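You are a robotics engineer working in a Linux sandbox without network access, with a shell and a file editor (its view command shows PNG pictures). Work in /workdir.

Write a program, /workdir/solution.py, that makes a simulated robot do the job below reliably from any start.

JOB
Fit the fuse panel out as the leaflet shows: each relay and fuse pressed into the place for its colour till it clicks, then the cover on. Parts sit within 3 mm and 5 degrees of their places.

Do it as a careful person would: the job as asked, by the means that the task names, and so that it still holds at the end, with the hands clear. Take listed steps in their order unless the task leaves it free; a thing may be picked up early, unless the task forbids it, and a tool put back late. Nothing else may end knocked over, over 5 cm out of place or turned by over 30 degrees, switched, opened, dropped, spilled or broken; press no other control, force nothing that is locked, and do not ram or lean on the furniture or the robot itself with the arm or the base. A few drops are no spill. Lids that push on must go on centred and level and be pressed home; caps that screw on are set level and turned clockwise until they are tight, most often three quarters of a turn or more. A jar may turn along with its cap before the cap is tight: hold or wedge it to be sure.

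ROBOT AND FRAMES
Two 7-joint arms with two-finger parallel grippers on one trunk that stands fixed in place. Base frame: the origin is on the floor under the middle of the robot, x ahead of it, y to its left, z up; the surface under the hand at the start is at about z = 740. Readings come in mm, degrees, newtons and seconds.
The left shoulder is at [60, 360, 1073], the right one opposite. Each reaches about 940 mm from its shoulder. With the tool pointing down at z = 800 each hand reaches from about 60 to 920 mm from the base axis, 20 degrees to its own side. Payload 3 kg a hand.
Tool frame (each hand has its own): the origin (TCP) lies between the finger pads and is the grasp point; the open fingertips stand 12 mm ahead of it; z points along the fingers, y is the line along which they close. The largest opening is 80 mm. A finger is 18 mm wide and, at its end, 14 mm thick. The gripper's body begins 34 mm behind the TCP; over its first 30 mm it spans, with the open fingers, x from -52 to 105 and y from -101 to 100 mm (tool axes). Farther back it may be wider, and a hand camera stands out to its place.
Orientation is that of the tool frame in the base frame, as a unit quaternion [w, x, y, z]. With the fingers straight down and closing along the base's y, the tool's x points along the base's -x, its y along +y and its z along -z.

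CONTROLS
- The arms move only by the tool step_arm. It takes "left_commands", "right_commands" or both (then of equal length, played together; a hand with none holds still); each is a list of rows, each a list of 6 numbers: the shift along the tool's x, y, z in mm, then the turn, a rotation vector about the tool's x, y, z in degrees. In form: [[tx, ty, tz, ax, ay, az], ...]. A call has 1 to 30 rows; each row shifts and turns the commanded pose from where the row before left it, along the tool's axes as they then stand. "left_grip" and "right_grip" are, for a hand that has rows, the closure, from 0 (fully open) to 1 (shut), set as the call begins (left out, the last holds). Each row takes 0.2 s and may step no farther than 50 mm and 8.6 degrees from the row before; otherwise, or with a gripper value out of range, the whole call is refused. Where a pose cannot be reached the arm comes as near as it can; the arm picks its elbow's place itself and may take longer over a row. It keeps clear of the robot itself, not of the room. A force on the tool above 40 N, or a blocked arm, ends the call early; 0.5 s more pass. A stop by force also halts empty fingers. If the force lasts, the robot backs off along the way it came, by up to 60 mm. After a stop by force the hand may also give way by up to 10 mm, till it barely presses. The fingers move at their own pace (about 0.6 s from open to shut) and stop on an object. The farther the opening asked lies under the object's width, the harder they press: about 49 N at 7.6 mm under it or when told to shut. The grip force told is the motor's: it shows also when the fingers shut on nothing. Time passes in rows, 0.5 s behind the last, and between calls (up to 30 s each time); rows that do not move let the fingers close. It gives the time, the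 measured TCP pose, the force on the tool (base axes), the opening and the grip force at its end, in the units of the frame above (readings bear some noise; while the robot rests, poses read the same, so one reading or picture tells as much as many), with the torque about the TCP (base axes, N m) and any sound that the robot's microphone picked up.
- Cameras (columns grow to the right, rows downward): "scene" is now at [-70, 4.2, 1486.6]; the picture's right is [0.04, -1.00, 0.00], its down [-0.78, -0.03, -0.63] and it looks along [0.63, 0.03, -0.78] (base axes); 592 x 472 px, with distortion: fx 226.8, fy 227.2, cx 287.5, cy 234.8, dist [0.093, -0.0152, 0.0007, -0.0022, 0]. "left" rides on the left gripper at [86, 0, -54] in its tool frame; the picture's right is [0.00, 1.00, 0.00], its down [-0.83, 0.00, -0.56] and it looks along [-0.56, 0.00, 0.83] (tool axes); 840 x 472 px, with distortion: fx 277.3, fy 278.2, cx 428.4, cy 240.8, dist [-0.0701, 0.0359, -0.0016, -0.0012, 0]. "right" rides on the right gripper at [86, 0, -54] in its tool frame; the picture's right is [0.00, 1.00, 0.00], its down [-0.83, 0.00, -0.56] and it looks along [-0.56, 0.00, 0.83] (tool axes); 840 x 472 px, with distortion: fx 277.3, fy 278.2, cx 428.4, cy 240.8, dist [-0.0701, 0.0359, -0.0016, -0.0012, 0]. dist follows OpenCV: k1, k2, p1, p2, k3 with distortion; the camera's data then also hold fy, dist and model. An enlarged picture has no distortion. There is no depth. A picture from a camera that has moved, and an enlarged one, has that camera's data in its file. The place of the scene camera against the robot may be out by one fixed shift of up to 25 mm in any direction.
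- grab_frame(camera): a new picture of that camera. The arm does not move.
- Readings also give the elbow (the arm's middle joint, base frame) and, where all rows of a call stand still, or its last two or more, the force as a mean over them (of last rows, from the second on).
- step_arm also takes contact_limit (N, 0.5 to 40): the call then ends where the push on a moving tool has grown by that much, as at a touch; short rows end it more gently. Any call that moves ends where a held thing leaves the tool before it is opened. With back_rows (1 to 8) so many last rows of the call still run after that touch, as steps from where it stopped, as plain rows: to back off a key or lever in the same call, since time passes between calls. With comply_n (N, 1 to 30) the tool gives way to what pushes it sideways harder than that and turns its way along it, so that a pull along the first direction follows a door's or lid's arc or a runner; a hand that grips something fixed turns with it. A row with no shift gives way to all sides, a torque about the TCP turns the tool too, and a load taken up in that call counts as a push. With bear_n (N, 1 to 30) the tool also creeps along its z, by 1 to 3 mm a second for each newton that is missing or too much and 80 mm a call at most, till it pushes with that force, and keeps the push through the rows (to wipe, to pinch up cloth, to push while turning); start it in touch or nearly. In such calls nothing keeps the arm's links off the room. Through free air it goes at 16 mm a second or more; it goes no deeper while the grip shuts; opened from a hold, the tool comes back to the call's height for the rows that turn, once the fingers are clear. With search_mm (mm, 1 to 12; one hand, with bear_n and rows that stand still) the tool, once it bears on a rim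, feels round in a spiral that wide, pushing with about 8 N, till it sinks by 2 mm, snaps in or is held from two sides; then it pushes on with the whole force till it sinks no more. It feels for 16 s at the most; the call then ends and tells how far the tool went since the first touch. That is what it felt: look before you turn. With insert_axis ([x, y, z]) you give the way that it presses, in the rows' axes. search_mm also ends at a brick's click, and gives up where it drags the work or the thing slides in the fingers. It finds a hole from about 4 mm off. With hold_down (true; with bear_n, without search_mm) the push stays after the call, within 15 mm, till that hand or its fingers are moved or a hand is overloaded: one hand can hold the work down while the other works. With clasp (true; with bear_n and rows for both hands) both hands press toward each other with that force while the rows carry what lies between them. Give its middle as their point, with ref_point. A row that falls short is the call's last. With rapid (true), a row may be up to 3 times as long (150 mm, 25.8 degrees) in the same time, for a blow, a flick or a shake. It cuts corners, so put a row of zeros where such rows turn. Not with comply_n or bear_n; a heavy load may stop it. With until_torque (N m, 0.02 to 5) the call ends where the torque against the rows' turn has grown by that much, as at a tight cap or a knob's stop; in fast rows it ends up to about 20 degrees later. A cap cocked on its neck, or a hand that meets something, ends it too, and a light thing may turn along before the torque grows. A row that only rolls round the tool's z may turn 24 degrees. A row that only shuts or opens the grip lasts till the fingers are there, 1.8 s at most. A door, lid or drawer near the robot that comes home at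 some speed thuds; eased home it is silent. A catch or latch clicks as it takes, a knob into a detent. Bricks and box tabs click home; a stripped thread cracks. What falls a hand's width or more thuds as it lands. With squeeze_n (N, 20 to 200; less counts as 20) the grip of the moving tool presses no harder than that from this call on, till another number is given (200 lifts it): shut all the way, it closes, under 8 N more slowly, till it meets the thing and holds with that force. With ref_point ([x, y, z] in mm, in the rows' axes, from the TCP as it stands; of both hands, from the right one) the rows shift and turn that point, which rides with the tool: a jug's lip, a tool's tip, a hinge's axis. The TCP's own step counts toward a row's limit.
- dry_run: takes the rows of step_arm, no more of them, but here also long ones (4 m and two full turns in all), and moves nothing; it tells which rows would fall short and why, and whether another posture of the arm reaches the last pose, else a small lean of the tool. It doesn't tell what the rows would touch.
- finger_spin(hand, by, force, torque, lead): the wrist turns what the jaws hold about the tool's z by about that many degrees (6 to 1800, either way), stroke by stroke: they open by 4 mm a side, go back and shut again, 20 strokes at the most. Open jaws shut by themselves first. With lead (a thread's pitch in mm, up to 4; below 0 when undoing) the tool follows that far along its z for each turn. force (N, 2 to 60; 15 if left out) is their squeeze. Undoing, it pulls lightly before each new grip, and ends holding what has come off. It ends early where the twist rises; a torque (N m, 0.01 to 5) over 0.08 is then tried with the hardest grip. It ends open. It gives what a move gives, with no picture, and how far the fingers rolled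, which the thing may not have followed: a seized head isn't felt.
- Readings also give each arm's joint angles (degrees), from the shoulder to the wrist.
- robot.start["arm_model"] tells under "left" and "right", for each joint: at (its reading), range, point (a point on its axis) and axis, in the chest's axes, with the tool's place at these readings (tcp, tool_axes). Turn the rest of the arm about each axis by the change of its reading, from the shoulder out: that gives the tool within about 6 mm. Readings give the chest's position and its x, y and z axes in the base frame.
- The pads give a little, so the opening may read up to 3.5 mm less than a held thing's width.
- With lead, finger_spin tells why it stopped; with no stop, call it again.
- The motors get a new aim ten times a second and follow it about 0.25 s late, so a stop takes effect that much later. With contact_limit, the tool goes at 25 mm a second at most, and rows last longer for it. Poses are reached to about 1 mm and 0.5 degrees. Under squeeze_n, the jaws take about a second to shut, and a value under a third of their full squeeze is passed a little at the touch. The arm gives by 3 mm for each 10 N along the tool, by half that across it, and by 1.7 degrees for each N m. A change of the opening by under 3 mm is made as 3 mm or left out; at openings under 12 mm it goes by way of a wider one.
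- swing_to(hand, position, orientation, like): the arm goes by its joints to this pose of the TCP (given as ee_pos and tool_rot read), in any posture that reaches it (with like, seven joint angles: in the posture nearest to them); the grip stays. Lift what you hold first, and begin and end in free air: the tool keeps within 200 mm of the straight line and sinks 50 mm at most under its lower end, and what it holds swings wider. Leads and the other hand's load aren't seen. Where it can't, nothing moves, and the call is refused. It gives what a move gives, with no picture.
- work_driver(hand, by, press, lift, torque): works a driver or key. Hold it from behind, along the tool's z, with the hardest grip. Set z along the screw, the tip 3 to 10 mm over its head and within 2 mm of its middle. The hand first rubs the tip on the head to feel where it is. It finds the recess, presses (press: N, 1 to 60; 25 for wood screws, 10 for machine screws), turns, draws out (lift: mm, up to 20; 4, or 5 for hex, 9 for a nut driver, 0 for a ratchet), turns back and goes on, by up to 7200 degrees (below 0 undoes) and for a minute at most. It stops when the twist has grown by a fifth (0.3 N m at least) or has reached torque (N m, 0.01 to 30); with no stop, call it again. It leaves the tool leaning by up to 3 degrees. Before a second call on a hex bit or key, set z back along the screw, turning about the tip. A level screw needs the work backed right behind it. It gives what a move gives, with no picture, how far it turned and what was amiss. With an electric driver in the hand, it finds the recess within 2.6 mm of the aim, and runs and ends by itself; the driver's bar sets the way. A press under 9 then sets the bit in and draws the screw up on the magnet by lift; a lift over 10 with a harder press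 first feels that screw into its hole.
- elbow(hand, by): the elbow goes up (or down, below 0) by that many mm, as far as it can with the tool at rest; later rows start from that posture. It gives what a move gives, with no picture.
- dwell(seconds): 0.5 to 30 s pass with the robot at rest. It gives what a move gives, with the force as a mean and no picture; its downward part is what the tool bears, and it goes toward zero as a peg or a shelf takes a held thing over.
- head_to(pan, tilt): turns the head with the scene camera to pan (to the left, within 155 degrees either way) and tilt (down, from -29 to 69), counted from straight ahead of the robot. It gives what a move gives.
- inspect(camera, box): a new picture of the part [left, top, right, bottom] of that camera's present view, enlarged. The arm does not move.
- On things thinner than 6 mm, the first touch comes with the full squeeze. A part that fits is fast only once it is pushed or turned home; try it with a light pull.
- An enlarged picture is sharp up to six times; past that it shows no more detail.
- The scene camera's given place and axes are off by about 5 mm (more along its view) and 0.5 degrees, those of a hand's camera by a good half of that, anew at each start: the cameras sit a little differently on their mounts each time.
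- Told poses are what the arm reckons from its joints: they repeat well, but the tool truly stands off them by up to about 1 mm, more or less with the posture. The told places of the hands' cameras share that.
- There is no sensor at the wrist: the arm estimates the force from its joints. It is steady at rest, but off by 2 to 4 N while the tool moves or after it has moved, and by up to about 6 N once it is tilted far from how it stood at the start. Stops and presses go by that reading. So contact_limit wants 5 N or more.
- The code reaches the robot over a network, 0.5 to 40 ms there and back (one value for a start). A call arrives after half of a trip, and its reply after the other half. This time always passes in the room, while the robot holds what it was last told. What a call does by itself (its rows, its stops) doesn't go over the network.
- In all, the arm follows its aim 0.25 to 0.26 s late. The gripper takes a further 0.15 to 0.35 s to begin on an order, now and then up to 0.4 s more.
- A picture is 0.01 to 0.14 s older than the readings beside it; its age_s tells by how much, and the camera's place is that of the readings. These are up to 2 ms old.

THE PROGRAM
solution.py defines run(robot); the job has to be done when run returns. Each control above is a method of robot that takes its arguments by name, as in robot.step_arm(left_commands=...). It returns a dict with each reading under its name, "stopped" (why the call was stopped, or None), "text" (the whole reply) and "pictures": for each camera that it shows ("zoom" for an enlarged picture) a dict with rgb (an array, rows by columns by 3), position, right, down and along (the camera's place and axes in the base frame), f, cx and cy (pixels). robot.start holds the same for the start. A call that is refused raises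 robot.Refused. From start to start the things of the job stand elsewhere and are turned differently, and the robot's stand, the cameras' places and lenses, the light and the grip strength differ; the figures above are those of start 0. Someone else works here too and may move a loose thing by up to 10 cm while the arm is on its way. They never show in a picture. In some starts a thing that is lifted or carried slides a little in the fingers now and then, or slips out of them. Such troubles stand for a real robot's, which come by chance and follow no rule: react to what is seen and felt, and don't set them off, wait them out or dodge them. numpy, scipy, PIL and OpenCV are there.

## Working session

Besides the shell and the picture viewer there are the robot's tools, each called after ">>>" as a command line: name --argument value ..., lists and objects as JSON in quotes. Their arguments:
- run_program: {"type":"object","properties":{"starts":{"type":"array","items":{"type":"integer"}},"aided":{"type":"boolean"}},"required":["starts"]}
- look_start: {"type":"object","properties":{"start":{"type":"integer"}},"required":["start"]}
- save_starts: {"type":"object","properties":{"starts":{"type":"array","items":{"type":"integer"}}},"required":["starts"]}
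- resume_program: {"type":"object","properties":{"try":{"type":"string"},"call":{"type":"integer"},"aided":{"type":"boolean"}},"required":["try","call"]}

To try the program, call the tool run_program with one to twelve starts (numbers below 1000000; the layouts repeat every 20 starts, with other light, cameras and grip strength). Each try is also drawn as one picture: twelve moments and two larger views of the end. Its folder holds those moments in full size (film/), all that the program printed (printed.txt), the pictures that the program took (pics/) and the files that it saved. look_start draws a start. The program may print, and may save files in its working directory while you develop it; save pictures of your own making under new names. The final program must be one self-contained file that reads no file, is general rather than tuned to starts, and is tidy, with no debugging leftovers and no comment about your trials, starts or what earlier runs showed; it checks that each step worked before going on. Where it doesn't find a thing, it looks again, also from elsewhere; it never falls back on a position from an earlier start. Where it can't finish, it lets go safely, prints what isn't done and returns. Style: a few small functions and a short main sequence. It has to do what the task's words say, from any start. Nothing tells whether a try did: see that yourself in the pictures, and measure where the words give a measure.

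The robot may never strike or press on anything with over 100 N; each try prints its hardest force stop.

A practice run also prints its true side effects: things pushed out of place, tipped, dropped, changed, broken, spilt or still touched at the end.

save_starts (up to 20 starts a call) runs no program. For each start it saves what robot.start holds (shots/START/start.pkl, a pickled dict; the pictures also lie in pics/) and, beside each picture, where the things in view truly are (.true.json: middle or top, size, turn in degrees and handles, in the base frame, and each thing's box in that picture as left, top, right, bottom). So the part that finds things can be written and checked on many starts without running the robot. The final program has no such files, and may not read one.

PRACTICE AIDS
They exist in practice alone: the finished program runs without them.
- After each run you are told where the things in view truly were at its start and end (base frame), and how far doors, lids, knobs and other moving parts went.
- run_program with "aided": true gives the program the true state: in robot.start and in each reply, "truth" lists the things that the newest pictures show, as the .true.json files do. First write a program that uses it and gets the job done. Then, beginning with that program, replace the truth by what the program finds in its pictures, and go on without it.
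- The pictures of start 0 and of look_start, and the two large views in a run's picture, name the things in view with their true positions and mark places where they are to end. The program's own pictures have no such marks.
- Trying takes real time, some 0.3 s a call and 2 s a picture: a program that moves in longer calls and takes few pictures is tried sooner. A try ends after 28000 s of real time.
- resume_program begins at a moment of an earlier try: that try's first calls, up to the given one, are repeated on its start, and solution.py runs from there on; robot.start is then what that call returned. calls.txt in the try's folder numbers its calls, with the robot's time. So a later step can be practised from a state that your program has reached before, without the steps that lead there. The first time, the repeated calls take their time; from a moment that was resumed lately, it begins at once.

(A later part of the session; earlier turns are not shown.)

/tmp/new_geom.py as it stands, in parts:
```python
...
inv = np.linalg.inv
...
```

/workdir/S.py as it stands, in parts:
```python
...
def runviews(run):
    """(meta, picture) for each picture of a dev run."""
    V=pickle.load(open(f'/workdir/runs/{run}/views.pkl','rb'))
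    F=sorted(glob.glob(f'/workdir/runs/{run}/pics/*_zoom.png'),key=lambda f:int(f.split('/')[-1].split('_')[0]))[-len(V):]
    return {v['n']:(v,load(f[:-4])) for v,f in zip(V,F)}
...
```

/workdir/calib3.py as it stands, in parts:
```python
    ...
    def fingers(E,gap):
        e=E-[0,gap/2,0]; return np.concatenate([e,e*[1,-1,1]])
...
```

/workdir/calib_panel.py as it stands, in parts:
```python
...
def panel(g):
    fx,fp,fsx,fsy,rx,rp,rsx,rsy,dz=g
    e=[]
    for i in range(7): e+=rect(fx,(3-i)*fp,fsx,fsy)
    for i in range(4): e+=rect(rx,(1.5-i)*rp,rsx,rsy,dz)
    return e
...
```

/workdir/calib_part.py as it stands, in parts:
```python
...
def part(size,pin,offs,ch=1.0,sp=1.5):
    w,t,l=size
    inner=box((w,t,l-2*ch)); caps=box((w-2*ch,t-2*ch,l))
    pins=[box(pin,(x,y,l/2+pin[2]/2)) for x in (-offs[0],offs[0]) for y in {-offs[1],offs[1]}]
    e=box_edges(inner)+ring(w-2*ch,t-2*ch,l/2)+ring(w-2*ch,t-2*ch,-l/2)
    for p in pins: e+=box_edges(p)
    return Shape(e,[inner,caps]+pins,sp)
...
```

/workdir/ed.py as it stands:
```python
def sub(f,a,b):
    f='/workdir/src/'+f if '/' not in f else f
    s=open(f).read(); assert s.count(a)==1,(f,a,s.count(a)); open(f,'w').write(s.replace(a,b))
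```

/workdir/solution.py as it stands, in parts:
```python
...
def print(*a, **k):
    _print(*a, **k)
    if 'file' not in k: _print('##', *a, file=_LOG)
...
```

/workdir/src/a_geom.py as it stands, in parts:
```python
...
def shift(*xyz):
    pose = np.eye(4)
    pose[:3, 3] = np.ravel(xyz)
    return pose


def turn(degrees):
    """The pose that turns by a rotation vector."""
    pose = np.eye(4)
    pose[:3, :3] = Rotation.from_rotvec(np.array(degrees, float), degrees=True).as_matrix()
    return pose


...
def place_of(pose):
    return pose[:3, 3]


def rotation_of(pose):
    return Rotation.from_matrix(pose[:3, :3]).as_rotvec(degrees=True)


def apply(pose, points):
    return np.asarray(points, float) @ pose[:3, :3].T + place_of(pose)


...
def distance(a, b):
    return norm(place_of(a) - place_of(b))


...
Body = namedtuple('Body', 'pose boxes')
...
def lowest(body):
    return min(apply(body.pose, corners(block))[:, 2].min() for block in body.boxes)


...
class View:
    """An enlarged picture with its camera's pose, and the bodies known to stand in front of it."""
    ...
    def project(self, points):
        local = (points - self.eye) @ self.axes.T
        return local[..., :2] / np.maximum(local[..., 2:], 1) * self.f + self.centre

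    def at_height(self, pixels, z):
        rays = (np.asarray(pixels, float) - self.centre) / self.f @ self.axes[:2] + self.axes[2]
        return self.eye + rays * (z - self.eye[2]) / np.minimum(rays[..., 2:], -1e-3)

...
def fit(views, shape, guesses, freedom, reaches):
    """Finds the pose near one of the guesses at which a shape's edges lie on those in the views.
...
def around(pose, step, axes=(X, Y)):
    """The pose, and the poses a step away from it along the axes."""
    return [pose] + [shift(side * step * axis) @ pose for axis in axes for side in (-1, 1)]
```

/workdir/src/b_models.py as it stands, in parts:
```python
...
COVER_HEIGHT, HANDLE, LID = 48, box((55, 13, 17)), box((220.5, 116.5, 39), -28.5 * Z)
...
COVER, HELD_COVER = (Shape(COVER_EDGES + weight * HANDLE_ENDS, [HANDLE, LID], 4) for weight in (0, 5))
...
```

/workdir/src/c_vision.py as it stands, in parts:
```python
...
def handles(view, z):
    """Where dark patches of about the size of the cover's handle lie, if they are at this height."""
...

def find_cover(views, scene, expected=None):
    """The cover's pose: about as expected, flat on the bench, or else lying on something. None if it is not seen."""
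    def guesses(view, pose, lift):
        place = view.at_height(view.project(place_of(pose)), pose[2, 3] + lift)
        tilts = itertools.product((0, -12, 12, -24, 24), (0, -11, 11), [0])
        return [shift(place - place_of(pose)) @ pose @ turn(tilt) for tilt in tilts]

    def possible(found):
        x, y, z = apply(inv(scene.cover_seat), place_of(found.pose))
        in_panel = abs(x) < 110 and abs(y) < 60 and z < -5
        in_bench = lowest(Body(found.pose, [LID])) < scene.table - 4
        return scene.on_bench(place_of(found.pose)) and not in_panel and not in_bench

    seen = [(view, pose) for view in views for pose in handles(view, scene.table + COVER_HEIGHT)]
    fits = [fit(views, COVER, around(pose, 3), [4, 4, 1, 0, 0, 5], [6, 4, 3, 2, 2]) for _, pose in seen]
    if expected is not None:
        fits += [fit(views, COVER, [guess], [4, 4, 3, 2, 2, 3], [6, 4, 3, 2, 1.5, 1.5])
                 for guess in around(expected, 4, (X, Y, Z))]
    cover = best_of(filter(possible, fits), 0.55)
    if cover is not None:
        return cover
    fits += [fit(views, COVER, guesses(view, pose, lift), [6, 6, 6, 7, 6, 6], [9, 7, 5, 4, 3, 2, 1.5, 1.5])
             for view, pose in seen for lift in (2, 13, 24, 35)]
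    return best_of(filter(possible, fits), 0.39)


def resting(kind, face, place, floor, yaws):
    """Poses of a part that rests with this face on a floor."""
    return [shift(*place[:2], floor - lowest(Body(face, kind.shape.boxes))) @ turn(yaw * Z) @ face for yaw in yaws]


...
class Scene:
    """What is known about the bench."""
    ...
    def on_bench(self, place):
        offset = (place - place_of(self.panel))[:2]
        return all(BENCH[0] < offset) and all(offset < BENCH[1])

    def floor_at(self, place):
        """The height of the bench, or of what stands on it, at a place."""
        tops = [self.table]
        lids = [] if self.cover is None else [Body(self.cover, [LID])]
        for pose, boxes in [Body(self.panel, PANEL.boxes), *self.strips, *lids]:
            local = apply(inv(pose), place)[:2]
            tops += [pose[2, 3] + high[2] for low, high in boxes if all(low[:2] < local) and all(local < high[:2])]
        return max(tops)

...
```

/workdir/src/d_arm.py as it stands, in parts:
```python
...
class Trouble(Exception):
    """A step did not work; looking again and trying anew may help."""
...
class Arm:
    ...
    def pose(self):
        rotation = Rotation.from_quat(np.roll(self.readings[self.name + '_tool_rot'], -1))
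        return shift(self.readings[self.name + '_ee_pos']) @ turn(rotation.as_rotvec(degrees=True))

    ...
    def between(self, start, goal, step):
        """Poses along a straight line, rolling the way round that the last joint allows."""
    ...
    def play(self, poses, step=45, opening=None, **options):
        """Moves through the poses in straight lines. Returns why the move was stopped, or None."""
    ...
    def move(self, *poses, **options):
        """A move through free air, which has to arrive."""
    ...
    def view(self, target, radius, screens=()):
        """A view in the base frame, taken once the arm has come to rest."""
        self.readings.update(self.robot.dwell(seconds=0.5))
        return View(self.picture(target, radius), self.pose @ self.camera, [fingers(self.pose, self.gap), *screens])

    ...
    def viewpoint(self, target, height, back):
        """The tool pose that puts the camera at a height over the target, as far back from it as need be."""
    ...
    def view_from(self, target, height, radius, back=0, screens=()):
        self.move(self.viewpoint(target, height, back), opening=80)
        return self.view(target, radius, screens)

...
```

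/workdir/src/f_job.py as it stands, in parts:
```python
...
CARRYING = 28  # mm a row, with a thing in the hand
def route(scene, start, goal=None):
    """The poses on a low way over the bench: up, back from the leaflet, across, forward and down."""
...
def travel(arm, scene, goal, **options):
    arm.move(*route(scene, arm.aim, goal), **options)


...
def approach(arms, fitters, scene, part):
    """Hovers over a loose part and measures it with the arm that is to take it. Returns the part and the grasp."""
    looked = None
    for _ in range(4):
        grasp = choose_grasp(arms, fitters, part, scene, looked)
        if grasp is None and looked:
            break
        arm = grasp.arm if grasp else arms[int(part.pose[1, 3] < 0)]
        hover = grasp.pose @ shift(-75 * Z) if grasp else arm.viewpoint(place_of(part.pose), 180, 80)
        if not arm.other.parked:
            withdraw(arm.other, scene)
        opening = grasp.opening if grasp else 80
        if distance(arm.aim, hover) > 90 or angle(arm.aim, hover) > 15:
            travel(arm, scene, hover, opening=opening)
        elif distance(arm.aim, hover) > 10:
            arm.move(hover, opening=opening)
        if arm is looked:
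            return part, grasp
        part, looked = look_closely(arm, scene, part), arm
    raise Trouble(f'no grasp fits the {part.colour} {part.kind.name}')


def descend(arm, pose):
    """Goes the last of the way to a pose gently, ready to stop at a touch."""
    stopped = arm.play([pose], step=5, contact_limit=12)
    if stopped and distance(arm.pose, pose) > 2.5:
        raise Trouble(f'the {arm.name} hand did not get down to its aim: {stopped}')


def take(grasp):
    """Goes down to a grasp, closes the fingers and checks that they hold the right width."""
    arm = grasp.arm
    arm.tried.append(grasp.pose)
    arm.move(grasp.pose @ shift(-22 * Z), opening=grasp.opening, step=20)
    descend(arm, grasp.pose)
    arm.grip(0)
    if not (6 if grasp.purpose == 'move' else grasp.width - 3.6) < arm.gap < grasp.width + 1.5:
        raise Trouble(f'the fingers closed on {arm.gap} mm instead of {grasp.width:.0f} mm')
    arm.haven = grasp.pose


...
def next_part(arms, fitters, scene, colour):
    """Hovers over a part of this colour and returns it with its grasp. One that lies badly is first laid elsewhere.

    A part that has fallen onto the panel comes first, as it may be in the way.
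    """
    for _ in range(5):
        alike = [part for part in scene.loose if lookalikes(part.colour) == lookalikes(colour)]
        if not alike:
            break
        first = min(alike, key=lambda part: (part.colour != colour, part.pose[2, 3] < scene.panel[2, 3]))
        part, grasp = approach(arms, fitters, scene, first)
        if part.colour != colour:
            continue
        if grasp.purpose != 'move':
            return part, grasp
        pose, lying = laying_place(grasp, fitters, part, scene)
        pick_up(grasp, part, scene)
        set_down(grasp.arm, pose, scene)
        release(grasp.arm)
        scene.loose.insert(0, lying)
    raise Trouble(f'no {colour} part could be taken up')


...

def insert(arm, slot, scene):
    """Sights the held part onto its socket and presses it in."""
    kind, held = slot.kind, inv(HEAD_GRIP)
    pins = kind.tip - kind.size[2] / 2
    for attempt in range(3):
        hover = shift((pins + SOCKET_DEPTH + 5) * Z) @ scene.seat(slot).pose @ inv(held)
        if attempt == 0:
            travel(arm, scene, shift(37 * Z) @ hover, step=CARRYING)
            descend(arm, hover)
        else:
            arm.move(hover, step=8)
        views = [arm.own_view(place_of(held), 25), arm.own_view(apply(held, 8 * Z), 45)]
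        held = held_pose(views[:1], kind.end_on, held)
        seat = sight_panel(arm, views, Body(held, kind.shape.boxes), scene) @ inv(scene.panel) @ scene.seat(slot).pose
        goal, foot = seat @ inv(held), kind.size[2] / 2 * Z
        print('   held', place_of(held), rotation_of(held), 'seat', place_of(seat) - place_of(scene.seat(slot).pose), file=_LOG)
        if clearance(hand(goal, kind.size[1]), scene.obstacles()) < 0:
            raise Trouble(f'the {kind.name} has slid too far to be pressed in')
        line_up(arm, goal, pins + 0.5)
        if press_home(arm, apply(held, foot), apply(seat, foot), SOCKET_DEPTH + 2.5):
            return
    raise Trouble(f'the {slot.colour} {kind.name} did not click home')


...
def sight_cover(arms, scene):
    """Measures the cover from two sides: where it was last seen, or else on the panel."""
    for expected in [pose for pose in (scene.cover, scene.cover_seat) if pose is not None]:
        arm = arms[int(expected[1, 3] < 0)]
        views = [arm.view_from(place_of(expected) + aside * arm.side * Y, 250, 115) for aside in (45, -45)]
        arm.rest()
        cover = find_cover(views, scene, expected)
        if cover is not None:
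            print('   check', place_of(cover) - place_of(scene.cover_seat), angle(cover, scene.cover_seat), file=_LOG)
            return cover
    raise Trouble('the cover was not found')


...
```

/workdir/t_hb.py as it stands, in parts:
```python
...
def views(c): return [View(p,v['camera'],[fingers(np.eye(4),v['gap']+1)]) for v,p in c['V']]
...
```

View /workdir/v/a.png

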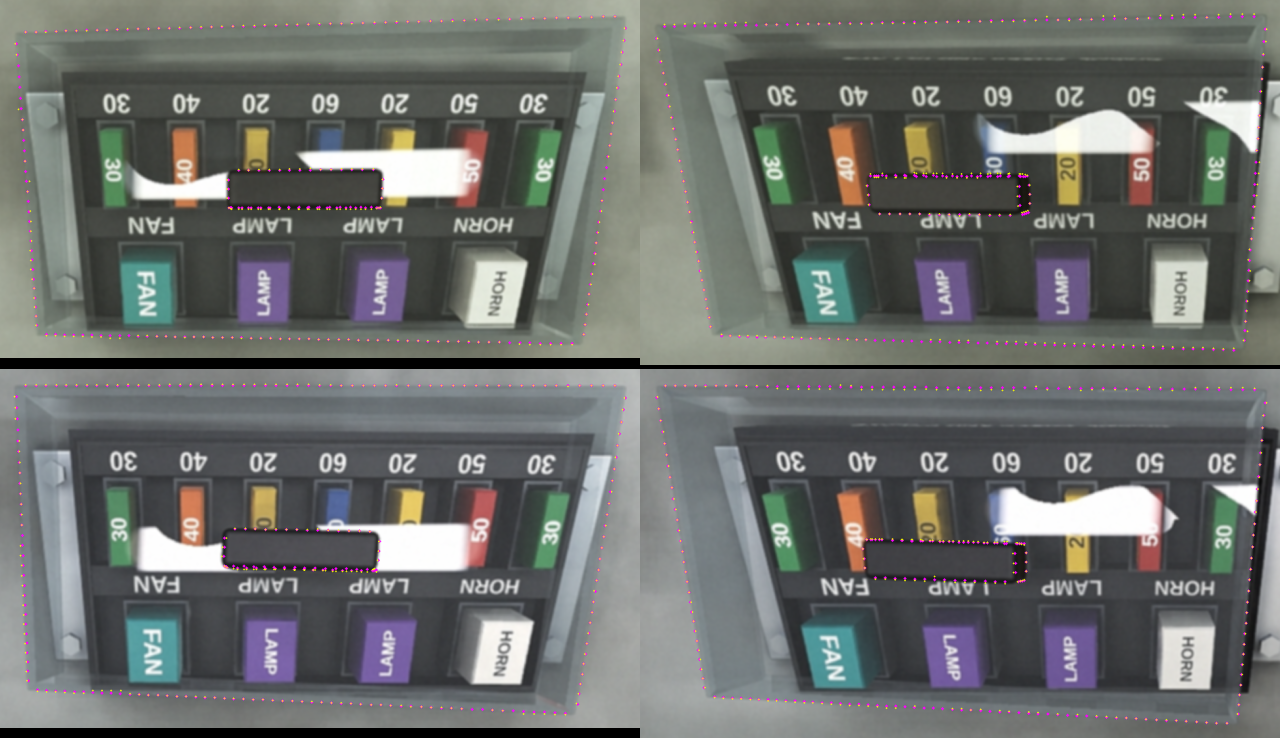

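```bash
cd /workdir; cat > e1.py <<'EOF'
from ed import sub
f='c_vision.py'
s=open('src/'+f).read()
a=s.index('def find_cover('); b=s.index('def resting(')
s=s[:a]+'''def fit_tilted_cover(views, seeing, handle, z):
    """Fits the cover at any tilt, with its handle at about this height on the line along which one view sees it."""
    place = seeing.at_height(seeing.project(place_of(handle)), z)
    tilts = itertools.product((0, -12, 12, -24, 24), (0, -11, 11), [0])
    guesses = [shift(place - place_of(handle)) @ handle @ turn(tilt) for tilt in tilts]
    return fit(views, COVER, guesses, [6, 6, 6, 7, 6, 6], [9, 7, 5, 4, 3, 2, 1.5, 1.5])


def find_cover(views, scene, expected=None):
    """The cover's pose: about as expected, flat on the bench, or else lying on something. None if it is not seen."""
    def possible(found):
        x, y, z = apply(inv(scene.cover_seat), place_of(found.pose))
        in_panel = abs(x) < 110 and abs(y) < 60 and z < -5
        in_bench = lowest(Body(found.pose, [LID])) < scene.table - 4
        return scene.on_bench(place_of(found.pose)) and not in_panel and not in_bench

    seen = [(view, pose) for view in views for pose in handles(view, scene.table + COVER_HEIGHT)]
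    fits = [fit(views, COVER, around(pose, 3), [4, 4, 1, 0, 0, 5], [6, 4, 3, 2, 2]) for _, pose in seen]
    if expected is not None:
        fits += [fit(views, COVER, [guess], [4, 4, 3, 2, 2, 3], [6, 4, 3, 2, 1.5, 1.5])
                 for guess in around(expected, 4, (X, Y, Z))]
        grid = [expected @ shift(x, y, 4) for x in range(-84, 85, 14) for y in range(-42, 43, 14)]
        seen.append((views[0], fit(views, COVER, grid, [8, 8, 6, 6, 5, 6], [10, 8, 6, 4, 3, 2]).pose))
    cover = best_of(filter(possible, fits), 0.47)
    if cover is not None and norm(cover[2, :2]) < np.radians(2):
        return cover
    fits += [fit_tilted_cover(views, view, pose, scene.table + height) for view, pose in seen for height in (50, 61, 72, 83)]
    return best_of(filter(possible, fits), 0.39)


'''+s[b:]
open('src/'+f,'w').write(s)
f='f_job.py'
sub(f,'''        hover = grasp.pose @ shift(-75 * Z) if grasp else arm.viewpoint(place_of(part.pose), 180, 80)
''','''        in_sight = grasp and (arm is looked or not scene.on_panel(part))
        hover = grasp.pose @ shift(-75 * Z) if in_sight else arm.viewpoint(place_of(part.pose), 180, 80)
''')
sub(f,"part.pose[2, 3] < scene.panel[2, 3]))","not scene.on_panel(part)))")
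sub('c_vision.py','''    def floor_at(self, place):
''','''    def on_panel(self, part):
        return part.pose[2, 3] > self.table + 26 and distance(part.pose, self.panel) < 130

    def floor_at(self, place):
''')
sub(f,'''def descend(arm, pose):
    """Goes the last of the way to a pose gently, ready to stop at a touch."""
    stopped = arm.play([pose], step=5, contact_limit=12)
    if stopped and distance(arm.pose, pose) > 2.5:
        raise Trouble(f'the {arm.name} hand did not get down to its aim: {stopped}')
''','''def creep(arm, *poses):
    """Goes the last of a way gently, ready to stop at a touch."""
    stopped = arm.play(poses, step=5, contact_limit=12)
    if stopped and distance(arm.pose, poses[-1]) > 2.5:
        raise Trouble(f'the {arm.name} hand did not get to its aim: {stopped}')
''')
sub(f,"    descend(arm, grasp.pose)","    creep(arm, grasp.pose)")
sub(f,'''            travel(arm, scene, shift(37 * Z) @ hover, step=CARRYING)
            descend(arm, hover)
''','''            bring_in(arm, hover, slot, scene)
''')
sub(f,'''def insert(arm, slot, scene):
''','''def bring_in(arm, hover, slot, scene):
    """Brings the held part over its socket from the panel's front, so low that it would not bounce if it fell."""
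    over = shift(4 * Z) @ hover
    before = shift(-(85 + slot.socket[0]) * scene.panel[:3, 0]) @ over
    travel(arm, scene, shift(25 * Z) @ before, step=CARRYING)
    creep(arm, before, over, hover)


def insert(arm, slot, scene):
''')
EOF
python e1.py; rm e1.py; cat > t_cv3.py <<'EOF'
from S import *
np.set_printoptions(precision=1,suppress=True,linewidth=200)
C=[('029_start0',(786,789),(575,-50)),('029_start0',(830,832),(575,-50)),('029_start0',(755,758),(575,-50)),('029_start0',(858,860),(575,-50)),('029_start16',(841,843),(575,-50)),('029_start16',(888,890),(575,-50)),('031_start25',(1076,1079),(675,0)),('031_start46',(1085,1088),(675,0)),('029_start1',(757,759),(575,0))]
RV={}
_b=best_of; LAST=[]
def best_of(fits,l):
    fits=list(fits); LAST.append(['%.2f/%d'%(f.score,f.evidence) for f in sorted(fits,key=lambda f:-f.evidence)[:2]]); return _b(fits,l)
import S; S.best_of=best_of
for run,ks,P in C:
    R=RV.setdefault(run,None) or runviews(run); RV[run]=R
    sc=Scene(); sc.panel=shift(*P,776); e=sc.cover_seat
    V=[View(R[k][1],R[k][0]['tool']@R[k][0]['camera'],[fingers(R[k][0]['tool'],80)]) for k in ks]
    t=time.time(); LAST.clear(); c=find_cover(V,sc,e)
    print(run,ks[0],LAST,c is not None and (place_of(c)-place_of(e),rotation_of(c@inv(e))),'%.1fs'%(time.time()-t))
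EOF
python t_cv3.py; grep -h -B1 "check" runs/03[01]*/log.txt | grep -v "^--" | cut -c1-100
```

```text
029_start0 786 [['0.32/46', '0.29/36'], ['0.70/224', '0.69/222']] (array([-16.6, -71.5,   0.7]), array([  7.9, -10.6,   0.6])) 2.0s
029_start0 830 [['0.32/47', '0.28/34'], ['0.68/214', '0.68/212']] (array([-16.8, -71.4,   1. ]), array([  8.1, -10.5,   0.4])) 3.2s
029_start0 755 [['0.39/62', '0.38/61'], ['0.73/241', '0.73/241']] (array([ 16.9, -70.3,   2.2]), array([ 5.1,  9.4, -2.8])) 3.1s
029_start0 858 [['0.69/202', '0.69/202']] (array([0.5, 0.4, 0.1]), array([ 0. , -0. , -0.2])) 1.0s
029_start16 841 [['0.56/144', '0.35/55']] (array([8.2, 0.4, 1.9]), array([ 0.3,  1.2, -0. ])) 0.9s
029_start16 888 [['0.73/232', '0.73/232']] (array([ 0.2,  0.2, -0.2]), array([ 0.4, -0.7,  0.1])) 0.9s
031_start25 1076 [['0.27/33', '0.22/22'], ['0.53/128', '0.27/33']] (array([-16.7, -11.9,  -2.9]), array([ 5.6, -7.5,  0.6])) 3.3s
031_start46 1085 [['0.26/30', '0.24/26'], ['0.59/157', '0.59/156']] (array([-15.5, -15.9,  -1.8]), array([ 5.4, -7.6, -0.5])) 3.4s
029_start1 757 [['0.53/124', '0.53/122']] (array([ 1.3,  1.4, -3.4]), array([-0.2,  0. , -0.2])) 1.0s
   > best_of 0.66/199 0.66/199 0.66/199 0.66/199 0.63/182 0.63/182 [ 880.29 -333.3   787.94] 0.0s
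   check [ 155.14 -382.57  -24.08] 4.142654480674502
   > best_of 0.62/174 0.62/173 0.62/173 0.62/173 0.62/173 0.62/173 [ 758.01 -163.22  810.63] 0.0s
   check [  32.86 -212.49   -1.39] 13.025001050843073
   > best_of 0.53/131 0.47/100 0.47/100 0.47/100 0.46/99 0.46/99 [724.36  37.52 817.58] 0.0s
   check [ -0.79 -11.74   5.55] 1.9722438942350573
   > best_of 0.55/137 0.54/137 0.54/136 0.54/136 0.54/136 0.54/132 [725.47  49.4  812.11] 0.0s
   check [0.32 0.14 0.09] 0.4314450138646717
   > best_of 0.45/87 0.45/87 0.45/87 0.42/74 0.42/74 0.42/74 [ 913.37 -298.46  788.72] 0.0s
   check [ 238.25 -247.91  -22.82] 63.945544807305616
   > best_of 0.65/184 0.65/184 0.65/184 0.65/184 0.65/184 0.65/184 [ 696.8  -263.15  801.93] 0.0s
   check [  21.68 -212.59   -9.61] 56.85966748601391
   > best_of 0.58/154 0.58/154 0.54/135 0.51/121 0.35/55 0.29/40 [690.1  -63.58 818.62] 0.0s
   check [ 14.98 -13.03   7.08] 8.228687843888379
   > best_of 0.59/162 0.59/161 0.50/114 0.49/110 0.48/107 0.48/104 [675.02 -49.61 812.57] 0.0s
   check [-0.09  0.94  1.03] 0.6363241630458945
   > best_of 0.59/140 0.59/140 0.59/140 0.59/140 0.56/128 0.56/126 [ 865.88 -293.5   786.95] 0.0s
   check [ 191.   -293.38  -24.68] 87.99624488538436
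   > best_of 0.82/312 0.82/312 0.78/280 0.78/280 0.78/280 0.78/280 [ 755.   -288.32  788.04] 0.0s
   check [  79.4  -288.09  -23.16] 1.7525288257933873
```

```bash
cd /workdir; cat > e1.py <<'EOF'
from ed import sub
f='c_vision.py'
sub(f,'''    """Fits the cover at any tilt, with its handle at about this height on the line along which one view sees it."""
''','''    """Fits the cover at any tilt, with its handle at about this height on the line along which one view sees it.

    Its evidence is marked down, as so free a fit finds more edges by chance.
    """
''')
sub(f,'''    return fit(views, COVER, guesses, [6, 6, 6, 7, 6, 6], [9, 7, 5, 4, 3, 2, 1.5, 1.5])
''','''    found = fit(views, COVER, guesses, [6, 6, 6, 7, 6, 6], [9, 7, 5, 4, 3, 2, 1.5, 1.5])
    return found._replace(evidence=0.8 * found.evidence)
''')
sub(f,"filter(possible, fits), 0.47)","filter(possible, fits), 0.55)")
f='f_job.py'
sub(f,'''        views = [arm.view_from(place_of(expected) + aside * arm.side * Y, 250, 115) for aside in (45, -45)]
''','''        views = [arm.view_from(place_of(expected) + 45 * arm.side * Y, 250, 115)]
        arm.move(shift(-70, -90 * arm.side, 0) @ arm.aim)
        views.append(arm.view(place_of(expected), 115))
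''')
sub(f,'''def creep(arm, *poses):
    """Goes the last of a way gently, ready to stop at a touch."""
''','''def creep(arm, *poses, slack=2.5):
    """Goes the last of a way gently. A touch stops it, which is no matter within slack of the end."""
''')
sub(f,"poses[-1]) > 2.5:","poses[-1]) > slack:")
sub(f,"    creep(arm, grasp.pose)","    creep(arm, grasp.pose, slack=8 if grasp.purpose == 'cover' else 2.5)")
sub('/workdir/z_fault.txt','= 2, 6,','= 3, 6,')
EOF
python e1.py; rm e1.py; ./build fault
```

```text
1491 solution.py
```

>>> run_program --starts '[25,31,46,42]'

```text
start 25: the program ran to its end; ended at 1334 s after 861 calls; force stops 0; side effects: none; picture: runs/032_start25/film.png
truly, at the start (base frame, mm): fuse panel cover middle [865.0, -293.0, 768.0], turned 2.0 degrees; green blade fuse middle [651.0, 140.0, 748.0], turned 83.0 degrees; red blade fuse middle [886.0, 297.0, 744.0], turned 68.0 degrees; yellow blade fuse middle [723.0, 301.0, 744.0], turned 85.0 degrees; blue blade fuse middle [774.0, 128.0, 744.0], turned -111.0 degrees; yellow blade fuse middle [493.0, 138.0, 744.0], turned 51.0 degrees; orange blade fuse middle [732.0, 236.0, 744.0], turned -140.0 degrees; green blade fuse middle [581.0, 384.0, 744.0], turned -22.0 degrees; white plug-in relay middle [549.0, -182.0, 751.0], turned -9.0 degrees; purple plug-in relay middle [716.0, -312.0, 751.0], turned 115.0 degrees; purple plug-in relay middle [800.0, 12.0, 751.0], turned 69.0 degrees; teal plug-in relay middle [504.0, -8.0, 751.0], turned -140.0 degrees; fuse strip middle [665.0, 305.0, 749.0], turned -90.0 degrees; relay strip middle [635.0, -285.0, 749.0], turned -90.0 degrees; leaflet middle [966.0, 37.0, 873.0], turned -84.0 degrees
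truly, at the end (base frame, mm): fuse panel cover middle [675.0, -1.0, 792.0], turned 90.0 degrees; green blade fuse middle [653.0, -87.0, 775.0], turned -90.0 degrees; red blade fuse middle [653.0, 58.0, 775.0], turned 90.0 degrees; yellow blade fuse middle [653.0, -29.0, 775.0], turned -90.0 degrees; blue blade fuse middle [653.0, 0.0, 775.0], turned 90.0 degrees; yellow blade fuse middle [653.0, 29.0, 775.0], turned -90.0 degrees; orange blade fuse middle [653.0, -58.0, 775.0], turned -90.0 degrees; green blade fuse middle [654.0, 87.0, 775.0], turned 90.0 degrees; white plug-in relay middle [703.0, 75.0, 778.0], turned -90.0 degrees; purple plug-in relay middle [703.0, 25.0, 778.0], turned -90.0 degrees; purple plug-in relay middle [703.0, -25.0, 778.0], turned 90.0 degrees; teal plug-in relay middle [703.0, -75.0, 778.0], turned -90.0 degrees; relay strip middle [634.0, -286.0, 749.0], turned -90.0 degrees; fuse strip middle [665.0, 305.0, 749.0], turned -90.0 degrees
Setback: INJECTED drop in set_down at [567. 218. 848.].
Setback: INJECTED drop in hand_over at [517.  47. 859.].
Setback: INJECTED drop in set_down at [595. 102. 848.].
Setback: INJECTED drop in hand_over at [730. 235. 848.].
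Setback: INJECTED drop in put_cover_on at [ 757. -293.  868.].
Setback: INJECTED drop in put_cover_on at [675. -69. 859.].

start 31: the program ran to its end; ended at 1346 s after 905 calls; force stops 0; side effects: none; picture: runs/032_start31/film.png
truly, at the start (base frame, mm): fuse panel cover middle [664.0, -377.0, 768.0], turned -91.0 degrees; green blade fuse middle [616.0, 128.0, 744.0], turned -174.0 degrees; red blade fuse middle [689.0, 137.0, 744.0], turned 106.0 degrees; yellow blade fuse middle [425.0, 78.0, 744.0], turned -88.0 degrees; blue blade fuse middle [337.0, 142.0, 744.0], turned -143.0 degrees; yellow blade fuse middle [375.0, -16.0, 744.0], turned -79.0 degrees; orange blade fuse middle [690.0, 287.0, 744.0], turned -152.0 degrees; green blade fuse middle [687.0, 229.0, 744.0], turned -160.0 degrees; white plug-in relay middle [446.0, 4.0, 751.0], turned 4.0 degrees; purple plug-in relay middle [450.0, -144.0, 751.0], turned 180.0 degrees; purple plug-in relay middle [541.0, -192.0, 754.0], turned -72.0 degrees; teal plug-in relay middle [696.0, -104.0, 751.0], turned -16.0 degrees; fuse strip middle [565.0, 255.0, 749.0], turned -90.0 degrees; relay strip middle [535.0, -335.0, 749.0], turned -90.0 degrees; leaflet middle [849.0, -29.0, 873.0], turned -88.0 degrees
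truly, at the end (base frame, mm): fuse panel cover middle [575.0, -50.0, 792.0], turned -90.0 degrees; green blade fuse middle [553.0, 37.0, 775.0], turned 90.0 degrees; red blade fuse middle [553.0, 8.0, 775.0], turned 90.0 degrees; yellow blade fuse middle [553.0, -21.0, 775.0], turned -90.0 degrees; blue blade fuse middle [553.0, -50.0, 775.0], turned -90.0 degrees; yellow blade fuse middle [553.0, -79.0, 775.0], turned 90.0 degrees; orange blade fuse middle [553.0, -108.0, 775.0], turned 90.0 degrees; green blade fuse middle [553.0, -137.0, 775.0], turned 90.0 degrees; white plug-in relay middle [603.0, 25.0, 778.0], turned 90.0 degrees; purple plug-in relay middle [603.0, -75.0, 778.0], turned -90.0 degrees; purple plug-in relay middle [603.0, -25.0, 779.0], turned -90.0 degrees; teal plug-in relay middle [603.0, -125.0, 778.0], turned -90.0 degrees; relay strip middle [535.0, -335.0, 749.0], turned -90.0 degrees; fuse strip middle [565.0, 255.0, 749.0], turned -90.0 degrees
Setback: INJECTED drop in set_down at [ 667. -103.  848.].
Setback: INJECTED drop in set_down at [455.   3. 797.].
Setback: INJECTED drop in hand_over at [375. -18. 827.].
Setback: the left arm was stopped: stopped in row 26 (left hand): the held thing left the tool; the commanded pose is now the measured one.
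Setback: INJECTED drop in set_down at [455.  57. 771.].
Setback: INJECTED drop in hand_over at [469.  14. 862.].
Setback: INJECTED drop in hand_over at [428. -15. 856.].
Setback: INJECTED drop in put_cover_on at [ 575. -296.  864.].
Setback: INJECTED drop in put_cover_on at [ 575. -201.  872.].

start 46: the program ran to its end; ended at 946 s after 646 calls; force stops 0; side effects: none; picture: runs/032_start46/film.png
truly, at the start (base frame, mm): fuse panel cover middle [754.0, -289.0, 768.0], turned -88.0 degrees; green blade fuse middle [503.0, 77.0, 744.0], turned 110.0 degrees; red blade fuse middle [779.0, 99.0, 744.0], turned -37.0 degrees; yellow blade fuse middle [491.0, 256.0, 744.0], turned -110.0 degrees; blue blade fuse middle [608.0, 437.0, 744.0], turned -56.0 degrees; yellow blade fuse middle [718.0, 237.0, 744.0], turned 164.0 degrees; orange blade fuse middle [560.0, 227.0, 744.0], turned -37.0 degrees; green blade fuse middle [799.0, 316.0, 744.0], turned 7.0 degrees; white plug-in relay middle [664.0, -138.0, 754.0], turned -90.0 degrees; purple plug-in relay middle [558.0, -342.0, 751.0], turned -109.0 degrees; purple plug-in relay middle [804.0, -4.0, 751.0], turned 17.0 degrees; teal plug-in relay middle [618.0, -454.0, 751.0], turned 94.0 degrees; relay strip middle [635.0, -285.0, 749.0], turned -90.0 degrees; fuse strip middle [665.0, 305.0, 749.0], turned -90.0 degrees
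truly, at the end (base frame, mm): fuse panel cover middle [675.0, 0.0, 792.0], turned -90.0 degrees; green blade fuse middle [653.0, -87.0, 775.0], turned 90.0 degrees; red blade fuse middle [653.0, 58.0, 775.0], turned 90.0 degrees; yellow blade fuse middle [652.0, -29.0, 775.0], turned 90.0 degrees; blue blade fuse middle [653.0, 0.0, 775.0], turned 90.0 degrees; yellow blade fuse middle [652.0, 29.0, 776.0], turned 90.0 degrees; orange blade fuse middle [653.0, -58.0, 775.0], turned 90.0 degrees; green blade fuse middle [653.0, 87.0, 775.0], turned 90.0 degrees; white plug-in relay middle [704.0, 75.0, 778.0], turned -90.0 degrees; purple plug-in relay middle [703.0, -25.0, 779.0], turned -90.0 degrees; purple plug-in relay middle [703.0, 25.0, 778.0], turned -90.0 degrees; teal plug-in relay middle [703.0, -75.0, 778.0], turned -90.0 degrees; relay strip middle [635.0, -285.0, 749.0], turned -90.0 degrees; fuse strip middle [665.0, 305.0, 749.0], turned -90.0 degrees
Setback: INJECTED drop in hand_over at [526.  12. 842.].

start 42: the program ran to its end; ended at 1399 s after 860 calls; force stops 0; side effects: none; picture: runs/032_start42/film.png
truly, at the start (base frame, mm): fuse panel cover middle [914.0, -299.0, 768.0], turned 26.0 degrees; green blade fuse middle [787.0, -159.0, 744.0], turned 57.0 degrees; red blade fuse middle [768.0, 164.0, 744.0], turned -138.0 degrees; yellow blade fuse middle [552.0, 48.0, 744.0], turned -112.0 degrees; blue blade fuse middle [796.0, 35.0, 744.0], turned 152.0 degrees; yellow blade fuse middle [746.0, 354.0, 744.0], turned -127.0 degrees; orange blade fuse middle [585.0, 158.0, 744.0], turned -121.0 degrees; green blade fuse middle [744.0, 274.0, 744.0], turned -104.0 degrees; white plug-in relay middle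 [538.0, -377.0, 751.0], turned -153.0 degrees; purple plug-in relay middle [475.0, -200.0, 751.0], turned -51.0 degrees; purple plug-in relay middle [794.0, -458.0, 751.0], turned 53.0 degrees; teal plug-in relay middle [517.0, -69.0, 751.0], turned 59.0 degrees; relay strip middle [635.0, -335.0, 749.0], turned -90.0 degrees; fuse strip middle [665.0, 255.0, 749.0], turned -90.0 degrees
truly, at the end (base frame, mm): fuse panel cover middle [675.0, -50.0, 792.0], turned 90.0 degrees; green blade fuse middle [653.0, -137.0, 775.0], turned 90.0 degrees; red blade fuse middle [653.0, 8.0, 776.0], turned 90.0 degrees; yellow blade fuse middle [653.0, -79.0, 775.0], turned 90.0 degrees; blue blade fuse middle [653.0, -50.0, 775.0], turned -90.0 degrees; yellow blade fuse middle [653.0, -21.0, 775.0], turned 90.0 degrees; orange blade fuse middle [653.0, -108.0, 775.0], turned 90.0 degrees; green blade fuse middle [653.0, 37.0, 775.0], turned 90.0 degrees; white plug-in relay middle [703.0, 25.0, 778.0], turned -90.0 degrees; purple plug-in relay middle [703.0, -25.0, 779.0], turned -90.0 degrees; purple plug-in relay middle [703.0, -75.0, 779.0], turned -90.0 degrees; teal plug-in relay middle [703.0, -125.0, 778.0], turned 90.0 degrees; relay strip middle [634.0, -335.0, 749.0], turned -90.0 degrees; fuse strip middle [665.0, 255.0, 749.0], turned -90.0 degrees
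Setback: INJECTED drop in hand_over at [ 499. -115.  855.].
Setback: INJECTED drop in hand_over at [520. -65. 809.].
Setback: the left arm was stopped: stopped in row 16 (left hand): the held thing left the tool; the commanded pose is now the measured one.
Setback: INJECTED drop in set_down at [562.  79. 848.].
Setback: INJECTED drop in hand_over at [547.  64. 858.].
Setback: INJECTED drop in set_down at [ 606. -121.  848.].
Setback: INJECTED drop in put_cover_on at [ 753. -301.  870.].
Setback: INJECTED drop in put_cover_on at [ 676. -251.  874.].
```

```bash
cd /workdir; cat > z_fault.txt <<'EOF'


# ================= DEV ONLY: lets go of things in transit, to test the recovery
import sys as _sys
_travel, _creep, _F = travel, creep, dict(rng=None, n=0, cover=0)
def _maybe_drop(arm, who, poses, step):
    if _F['rng'] is None: _F['rng'] = np.random.default_rng(int(arm.robot.start['pictures']['scene']['rgb'].sum()) + _SEED)
    rng, p = _F['rng'], _P.get(who, 0)
    if who == 'put_cover_on' and _F['cover'] >= 2: p = 0
    if arm.haven is not None and (_F['n'] < _MAXF or who == 'put_cover_on') and rng.random() < p:
        _F['n'] += 1; _F['cover'] += who == 'put_cover_on'
        path = [arm.aim]
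        for pose in poses: path += arm.between(path[-1], pose, step)
        k = int(rng.integers(max(1, len(path) * 2 // 3) if who == 'put_cover_on' else 1, len(path)))
        cut = max(k - 2, 0)
        if cut: arm.play(path[1:cut + 1], step=60)
        arm.play(path[cut + 1:k + 4], step=60, opening=min(arm.gap + 30, 80))
        arm.haven = None
        raise Trouble(f'INJECTED drop in {who} at {place_of(path[k]).round()}')
def travel(arm, scene, goal, **options):
    _maybe_drop(arm, _sys._getframe(1).f_code.co_name, route(scene, arm.aim, goal), options.get('step', 45))
    return _travel(arm, scene, goal, **options)
def creep(arm, *poses, **options):
    _maybe_drop(arm, 'creep_' + _sys._getframe(1).f_code.co_name, poses, 5)
    return _creep(arm, *poses, **options)
_SEED, _MAXF, _P = 4, 7, dict(hand_over=0.05, bring_in=0.15, creep_bring_in=0.3, set_down=0.05, put_cover_on=0.8)
EOF
./build fault
```

```text
1494 solution.py
```

>>> run_program --starts '[27,28,34,38]'

```text
start 27: the program ran to its end; ended at 1435 s after 904 calls; force stops 0; side effects: none; picture: runs/033_start27/film.png
truly, at the start (base frame, mm): fuse panel cover middle [780.0, -350.0, 768.0], turned 62.0 degrees; green blade fuse middle [756.0, 309.0, 744.0], turned 40.0 degrees; red blade fuse middle [478.0, 332.0, 744.0], turned 77.0 degrees; yellow blade fuse middle [540.0, 167.0, 744.0], turned -55.0 degrees; blue blade fuse middle [505.0, 26.0, 744.0], turned 135.0 degrees; yellow blade fuse middle [618.0, 85.0, 748.0], turned 84.0 degrees; orange blade fuse middle [702.0, 239.0, 744.0], turned 161.0 degrees; green blade fuse middle [762.0, 90.0, 744.0], turned 131.0 degrees; white plug-in relay middle [488.0, -31.0, 751.0], turned -82.0 degrees; purple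 plug-in relay middle [606.0, -514.0, 751.0], turned 36.0 degrees; purple plug-in relay middle [432.0, -211.0, 751.0], turned -105.0 degrees; teal plug-in relay middle [443.0, -141.0, 751.0], turned -177.0 degrees; relay strip middle [585.0, -335.0, 749.0], turned -90.0 degrees; fuse strip middle [615.0, 255.0, 749.0], turned -90.0 degrees; leaflet middle [908.0, 65.0, 873.0], turned -91.0 degrees
truly, at the end (base frame, mm): fuse panel cover middle [625.0, -50.0, 792.0], turned 90.0 degrees; green blade fuse middle [603.0, 37.0, 775.0], turned 90.0 degrees; red blade fuse middle [603.0, 8.0, 775.0], turned 90.0 degrees; yellow blade fuse middle [603.0, -79.0, 775.0], turned -90.0 degrees; blue blade fuse middle [603.0, -50.0, 775.0], turned 90.0 degrees; yellow blade fuse middle [603.0, -21.0, 775.0], turned 90.0 degrees; orange blade fuse middle [603.0, -108.0, 775.0], turned -90.0 degrees; green blade fuse middle [602.0, -137.0, 775.0], turned 90.0 degrees; white plug-in relay middle [653.0, 25.0, 779.0], turned 90.0 degrees; purple plug-in relay middle [653.0, -25.0, 778.0], turned -90.0 degrees; purple plug-in relay middle [653.0, -75.0, 778.0], turned -90.0 degrees; teal plug-in relay middle [653.0, -125.0, 779.0], turned -90.0 degrees; relay strip middle [585.0, -335.0, 749.0], turned -90.0 degrees; fuse strip middle [615.0, 255.0, 749.0], turned -90.0 degrees
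Setback: INJECTED drop in creep_bring_in at [649.  25. 821.].
Setback: INJECTED drop in bring_in at [490. -10. 859.].
Setback: INJECTED drop in bring_in at [541. -75. 846.].
Setback: INJECTED drop in creep_bring_in at [541. -50. 833.].
Setback: INJECTED drop in bring_in at [526. -60. 851.].
Setback: INJECTED drop in creep_bring_in at [584. -79. 820.].
Setback: INJECTED drop in bring_in at [497. -42. 858.].

start 28: the program ran to its end; ended at 1670 s after 1055 calls; force stops 0; side effects: none; picture: runs/033_start28/film.png
truly, at the start (base frame, mm): fuse panel cover middle [758.0, -266.0, 768.0], turned -108.0 degrees; green blade fuse middle [530.0, 437.0, 744.0], turned 62.0 degrees; red blade fuse middle [714.0, 249.0, 744.0], turned 32.0 degrees; yellow blade fuse middle [697.0, 349.0, 744.0], turned 180.0 degrees; blue blade fuse middle [751.0, 164.0, 744.0], turned -135.0 degrees; yellow blade fuse middle [527.0, 161.0, 744.0], turned 72.0 degrees; orange blade fuse middle [433.0, 244.0, 744.0], turned 161.0 degrees; green blade fuse middle [459.0, 445.0, 744.0], turned 38.0 degrees; white plug-in relay middle [474.0, -46.0, 751.0], turned 98.0 degrees; purple plug-in relay middle [466.0, -252.0, 751.0], turned -88.0 degrees; purple plug-in relay middle [736.0, 89.0, 751.0], turned 98.0 degrees; teal plug-in relay middle [465.0, 118.0, 751.0], turned -84.0 degrees; relay strip middle [585.0, -185.0, 749.0], turned -90.0 degrees; fuse strip middle [578.0, 376.0, 749.0], turned -92.0 degrees; leaflet middle [896.0, 109.0, 873.0], turned -89.0 degrees
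truly, at the end (base frame, mm): fuse panel cover middle [625.0, 100.0, 792.0], turned -90.0 degrees; green blade fuse middle [604.0, 187.0, 775.0], turned -90.0 degrees; red blade fuse middle [603.0, 158.0, 775.0], turned 90.0 degrees; yellow blade fuse middle [604.0, 129.0, 775.0], turned 90.0 degrees; blue blade fuse middle [603.0, 100.0, 775.0], turned 90.0 degrees; yellow blade fuse middle [603.0, 71.0, 775.0], turned 90.0 degrees; orange blade fuse middle [603.0, 42.0, 775.0], turned 90.0 degrees; green blade fuse middle [603.0, 13.0, 775.0], turned 90.0 degrees; white plug-in relay middle [653.0, 175.0, 779.0], turned 90.0 degrees; purple plug-in relay middle [653.0, 125.0, 778.0], turned -90.0 degrees; purple plug-in relay middle [653.0, 75.0, 778.0], turned 90.0 degrees; teal plug-in relay middle [653.0, 25.0, 778.0], turned 90.0 degrees; fuse strip middle [578.0, 376.0, 749.0], turned -92.0 degrees; relay strip middle [585.0, -185.0, 749.0], turned -90.0 degrees
Setback: the fingers closed on 0.0 mm instead of 28 mm.
Setback: INJECTED drop in bring_in at [505.  82. 856.].
Setback: INJECTED drop in creep_bring_in at [654.  25. 821.].
Setback: INJECTED drop in bring_in at [540. 186. 848.].
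Setback: INJECTED drop in creep_bring_in at [585.  70. 821.].
Setback: INJECTED drop in hand_over at [509.  43. 851.].
Setback: INJECTED drop in creep_bring_in at [580.  41. 821.].
Setback: INJECTED drop in bring_in at [541.  41. 846.].
Setback: INJECTED drop in put_cover_on at [626. -57. 861.].
Setback: INJECTED drop in put_cover_on at [626.  95. 860.].

start 34: the program ran to its end; ended at 1437 s after 893 calls; force stops 0; side effects: none; picture: runs/033_start34/film.png
truly, at the start (base frame, mm): fuse panel cover middle [714.0, -238.0, 768.0], turned 95.0 degrees; green blade fuse middle [691.0, 241.0, 744.0], turned -22.0 degrees; red blade fuse middle [491.0, 549.0, 744.0], turned 117.0 degrees; yellow blade fuse middle [649.0, 110.0, 744.0], turned -94.0 degrees; blue blade fuse middle [360.0, 209.0, 744.0], turned 108.0 degrees; yellow blade fuse middle [467.0, 328.0, 744.0], turned 120.0 degrees; orange blade fuse middle [710.0, 36.0, 744.0], turned 107.0 degrees; green blade fuse middle [442.0, 49.0, 744.0], turned -88.0 degrees; white plug-in relay middle [658.0, -35.0, 751.0], turned 173.0 degrees; purple plug-in relay middle [571.0, -320.0, 751.0], turned -65.0 degrees; purple plug-in relay middle [412.0, 140.0, 751.0], turned 48.0 degrees; teal plug-in relay middle [704.0, 138.0, 751.0], turned 140.0 degrees; relay strip middle [535.0, -185.0, 749.0], turned -90.0 degrees; leaflet middle [856.0, 140.0, 873.0], turned -87.0 degrees; fuse strip middle [565.0, 405.0, 749.0], turned -90.0 degrees
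truly, at the end (base frame, mm): fuse panel cover middle [575.0, 99.0, 792.0], turned 90.0 degrees; green blade fuse middle [553.0, 13.0, 775.0], turned 90.0 degrees; red blade fuse middle [553.0, 158.0, 775.0], turned -90.0 degrees; yellow blade fuse middle [553.0, 71.0, 775.0], turned 90.0 degrees; blue blade fuse middle [553.0, 100.0, 775.0], turned 90.0 degrees; yellow blade fuse middle [553.0, 129.0, 775.0], turned 90.0 degrees; orange blade fuse middle [553.0, 42.0, 775.0], turned 90.0 degrees; green blade fuse middle [553.0, 187.0, 775.0], turned -90.0 degrees; white plug-in relay middle [604.0, 175.0, 778.0], turned -90.0 degrees; purple plug-in relay middle [603.0, 75.0, 779.0], turned -90.0 degrees; purple plug-in relay middle [603.0, 125.0, 778.0], turned -90.0 degrees; teal plug-in relay middle [603.0, 25.0, 778.0], turned 90.0 degrees; fuse strip middle [565.0, 405.0, 749.0], turned -90.0 degrees; relay strip middle [535.0, -185.0, 749.0], turned -90.0 degrees
Setback: the fingers closed on 0.0 mm instead of 28 mm.
Setback: INJECTED drop in creep_bring_in at [584. 124. 821.].
Setback: INJECTED drop in bring_in at [483.  79. 853.].
Setback: INJECTED drop in creep_bring_in at [529. 186. 820.].
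Setback: INJECTED drop in hand_over at [477. 201. 858.].
Setback: INJECTED drop in creep_bring_in at [548.  70. 820.].
Setback: INJECTED drop in bring_in at [480.  13. 856.].
Setback: INJECTED drop in put_cover_on at [576. 100. 857.].

start 38: the program ran to its end; ended at 1521 s after 977 calls; force stops 0; side effects: none; picture: runs/033_start38/film.png
truly, at the start (base frame, mm): fuse panel cover middle [811.0, -332.0, 768.0], turned -84.0 degrees; green blade fuse middle [814.0, 336.0, 744.0], turned 142.0 degrees; red blade fuse middle [706.0, 443.0, 744.0], turned 86.0 degrees; yellow blade fuse middle [547.0, 17.0, 744.0], turned 162.0 degrees; blue blade fuse middle [637.0, 31.0, 744.0], turned -14.0 degrees; yellow blade fuse middle [735.0, 117.0, 744.0], turned 104.0 degrees; orange blade fuse middle [881.0, 208.0, 744.0], turned -126.0 degrees; green blade fuse middle [607.0, 123.0, 744.0], turned -45.0 degrees; white plug-in relay middle [599.0, -324.0, 751.0], turned -74.0 degrees; purple plug-in relay middle [597.0, -169.0, 751.0], turned -47.0 degrees; purple plug-in relay middle [613.0, -387.0, 751.0], turned 104.0 degrees; teal plug-in relay middle [588.0, -74.0, 751.0], turned 81.0 degrees; fuse strip middle [715.0, 255.0, 749.0], turned -90.0 degrees; relay strip middle [685.0, -335.0, 749.0], turned -90.0 degrees
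truly, at the end (base frame, mm): fuse panel cover middle [811.0, -332.0, 768.0], turned -84.0 degrees; green blade fuse middle [645.0, 29.0, 744.0], turned -93.0 degrees; red blade fuse middle [703.0, 8.0, 775.0], turned 90.0 degrees; yellow blade fuse middle [547.0, 17.0, 744.0], turned 162.0 degrees; blue blade fuse middle [750.0, -46.0, 774.0], turned 92.0 degrees; yellow blade fuse middle [703.0, -21.0, 775.0], turned 90.0 degrees; orange blade fuse middle [881.0, 208.0, 744.0], turned -126.0 degrees; green blade fuse middle [703.0, 37.0, 775.0], turned 90.0 degrees; white plug-in relay middle [753.0, 25.0, 778.0], turned -90.0 degrees; purple plug-in relay middle [753.0, -75.0, 778.0], turned -90.0 degrees; purple plug-in relay middle [753.0, -25.0, 778.0], turned 90.0 degrees; teal plug-in relay middle [753.0, -125.0, 778.0], turned 90.0 degrees; relay strip middle [685.0, -335.0, 749.0], turned -90.0 degrees
Setback: INJECTED drop in set_down at [ 614. -392.  808.].
Setback: the left arm was stopped: stopped in row 13 (left hand): the held thing left the tool; the commanded pose is now the measured one.
Setback: INJECTED drop in bring_in at [576.  -9. 863.].
Setback: INJECTED drop in creep_bring_in at [ 744. -125.  821.].
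Setback: INJECTED drop in creep_bring_in at [646.  37. 821.].
Setback: INJECTED drop in creep_bring_in at [704. -50. 817.].
Setback: no grasp fits the blue fuse.
Setback: no grasp fits the blue fuse.
Setback: no grasp fits the blue fuse.
Setback: no grasp fits the blue fuse.
Setback: no blue part could be taken up.
Setback: no grasp fits the blue fuse.
Setback: no grasp fits the blue fuse.
Setback: no grasp fits the blue fuse.
Setback: the blue fuse is not where it was.
Setback: no grasp fits the blue fuse.
Not fitted: blue fuse, yellow fuse, orange fuse, green fuse, the cover.
```

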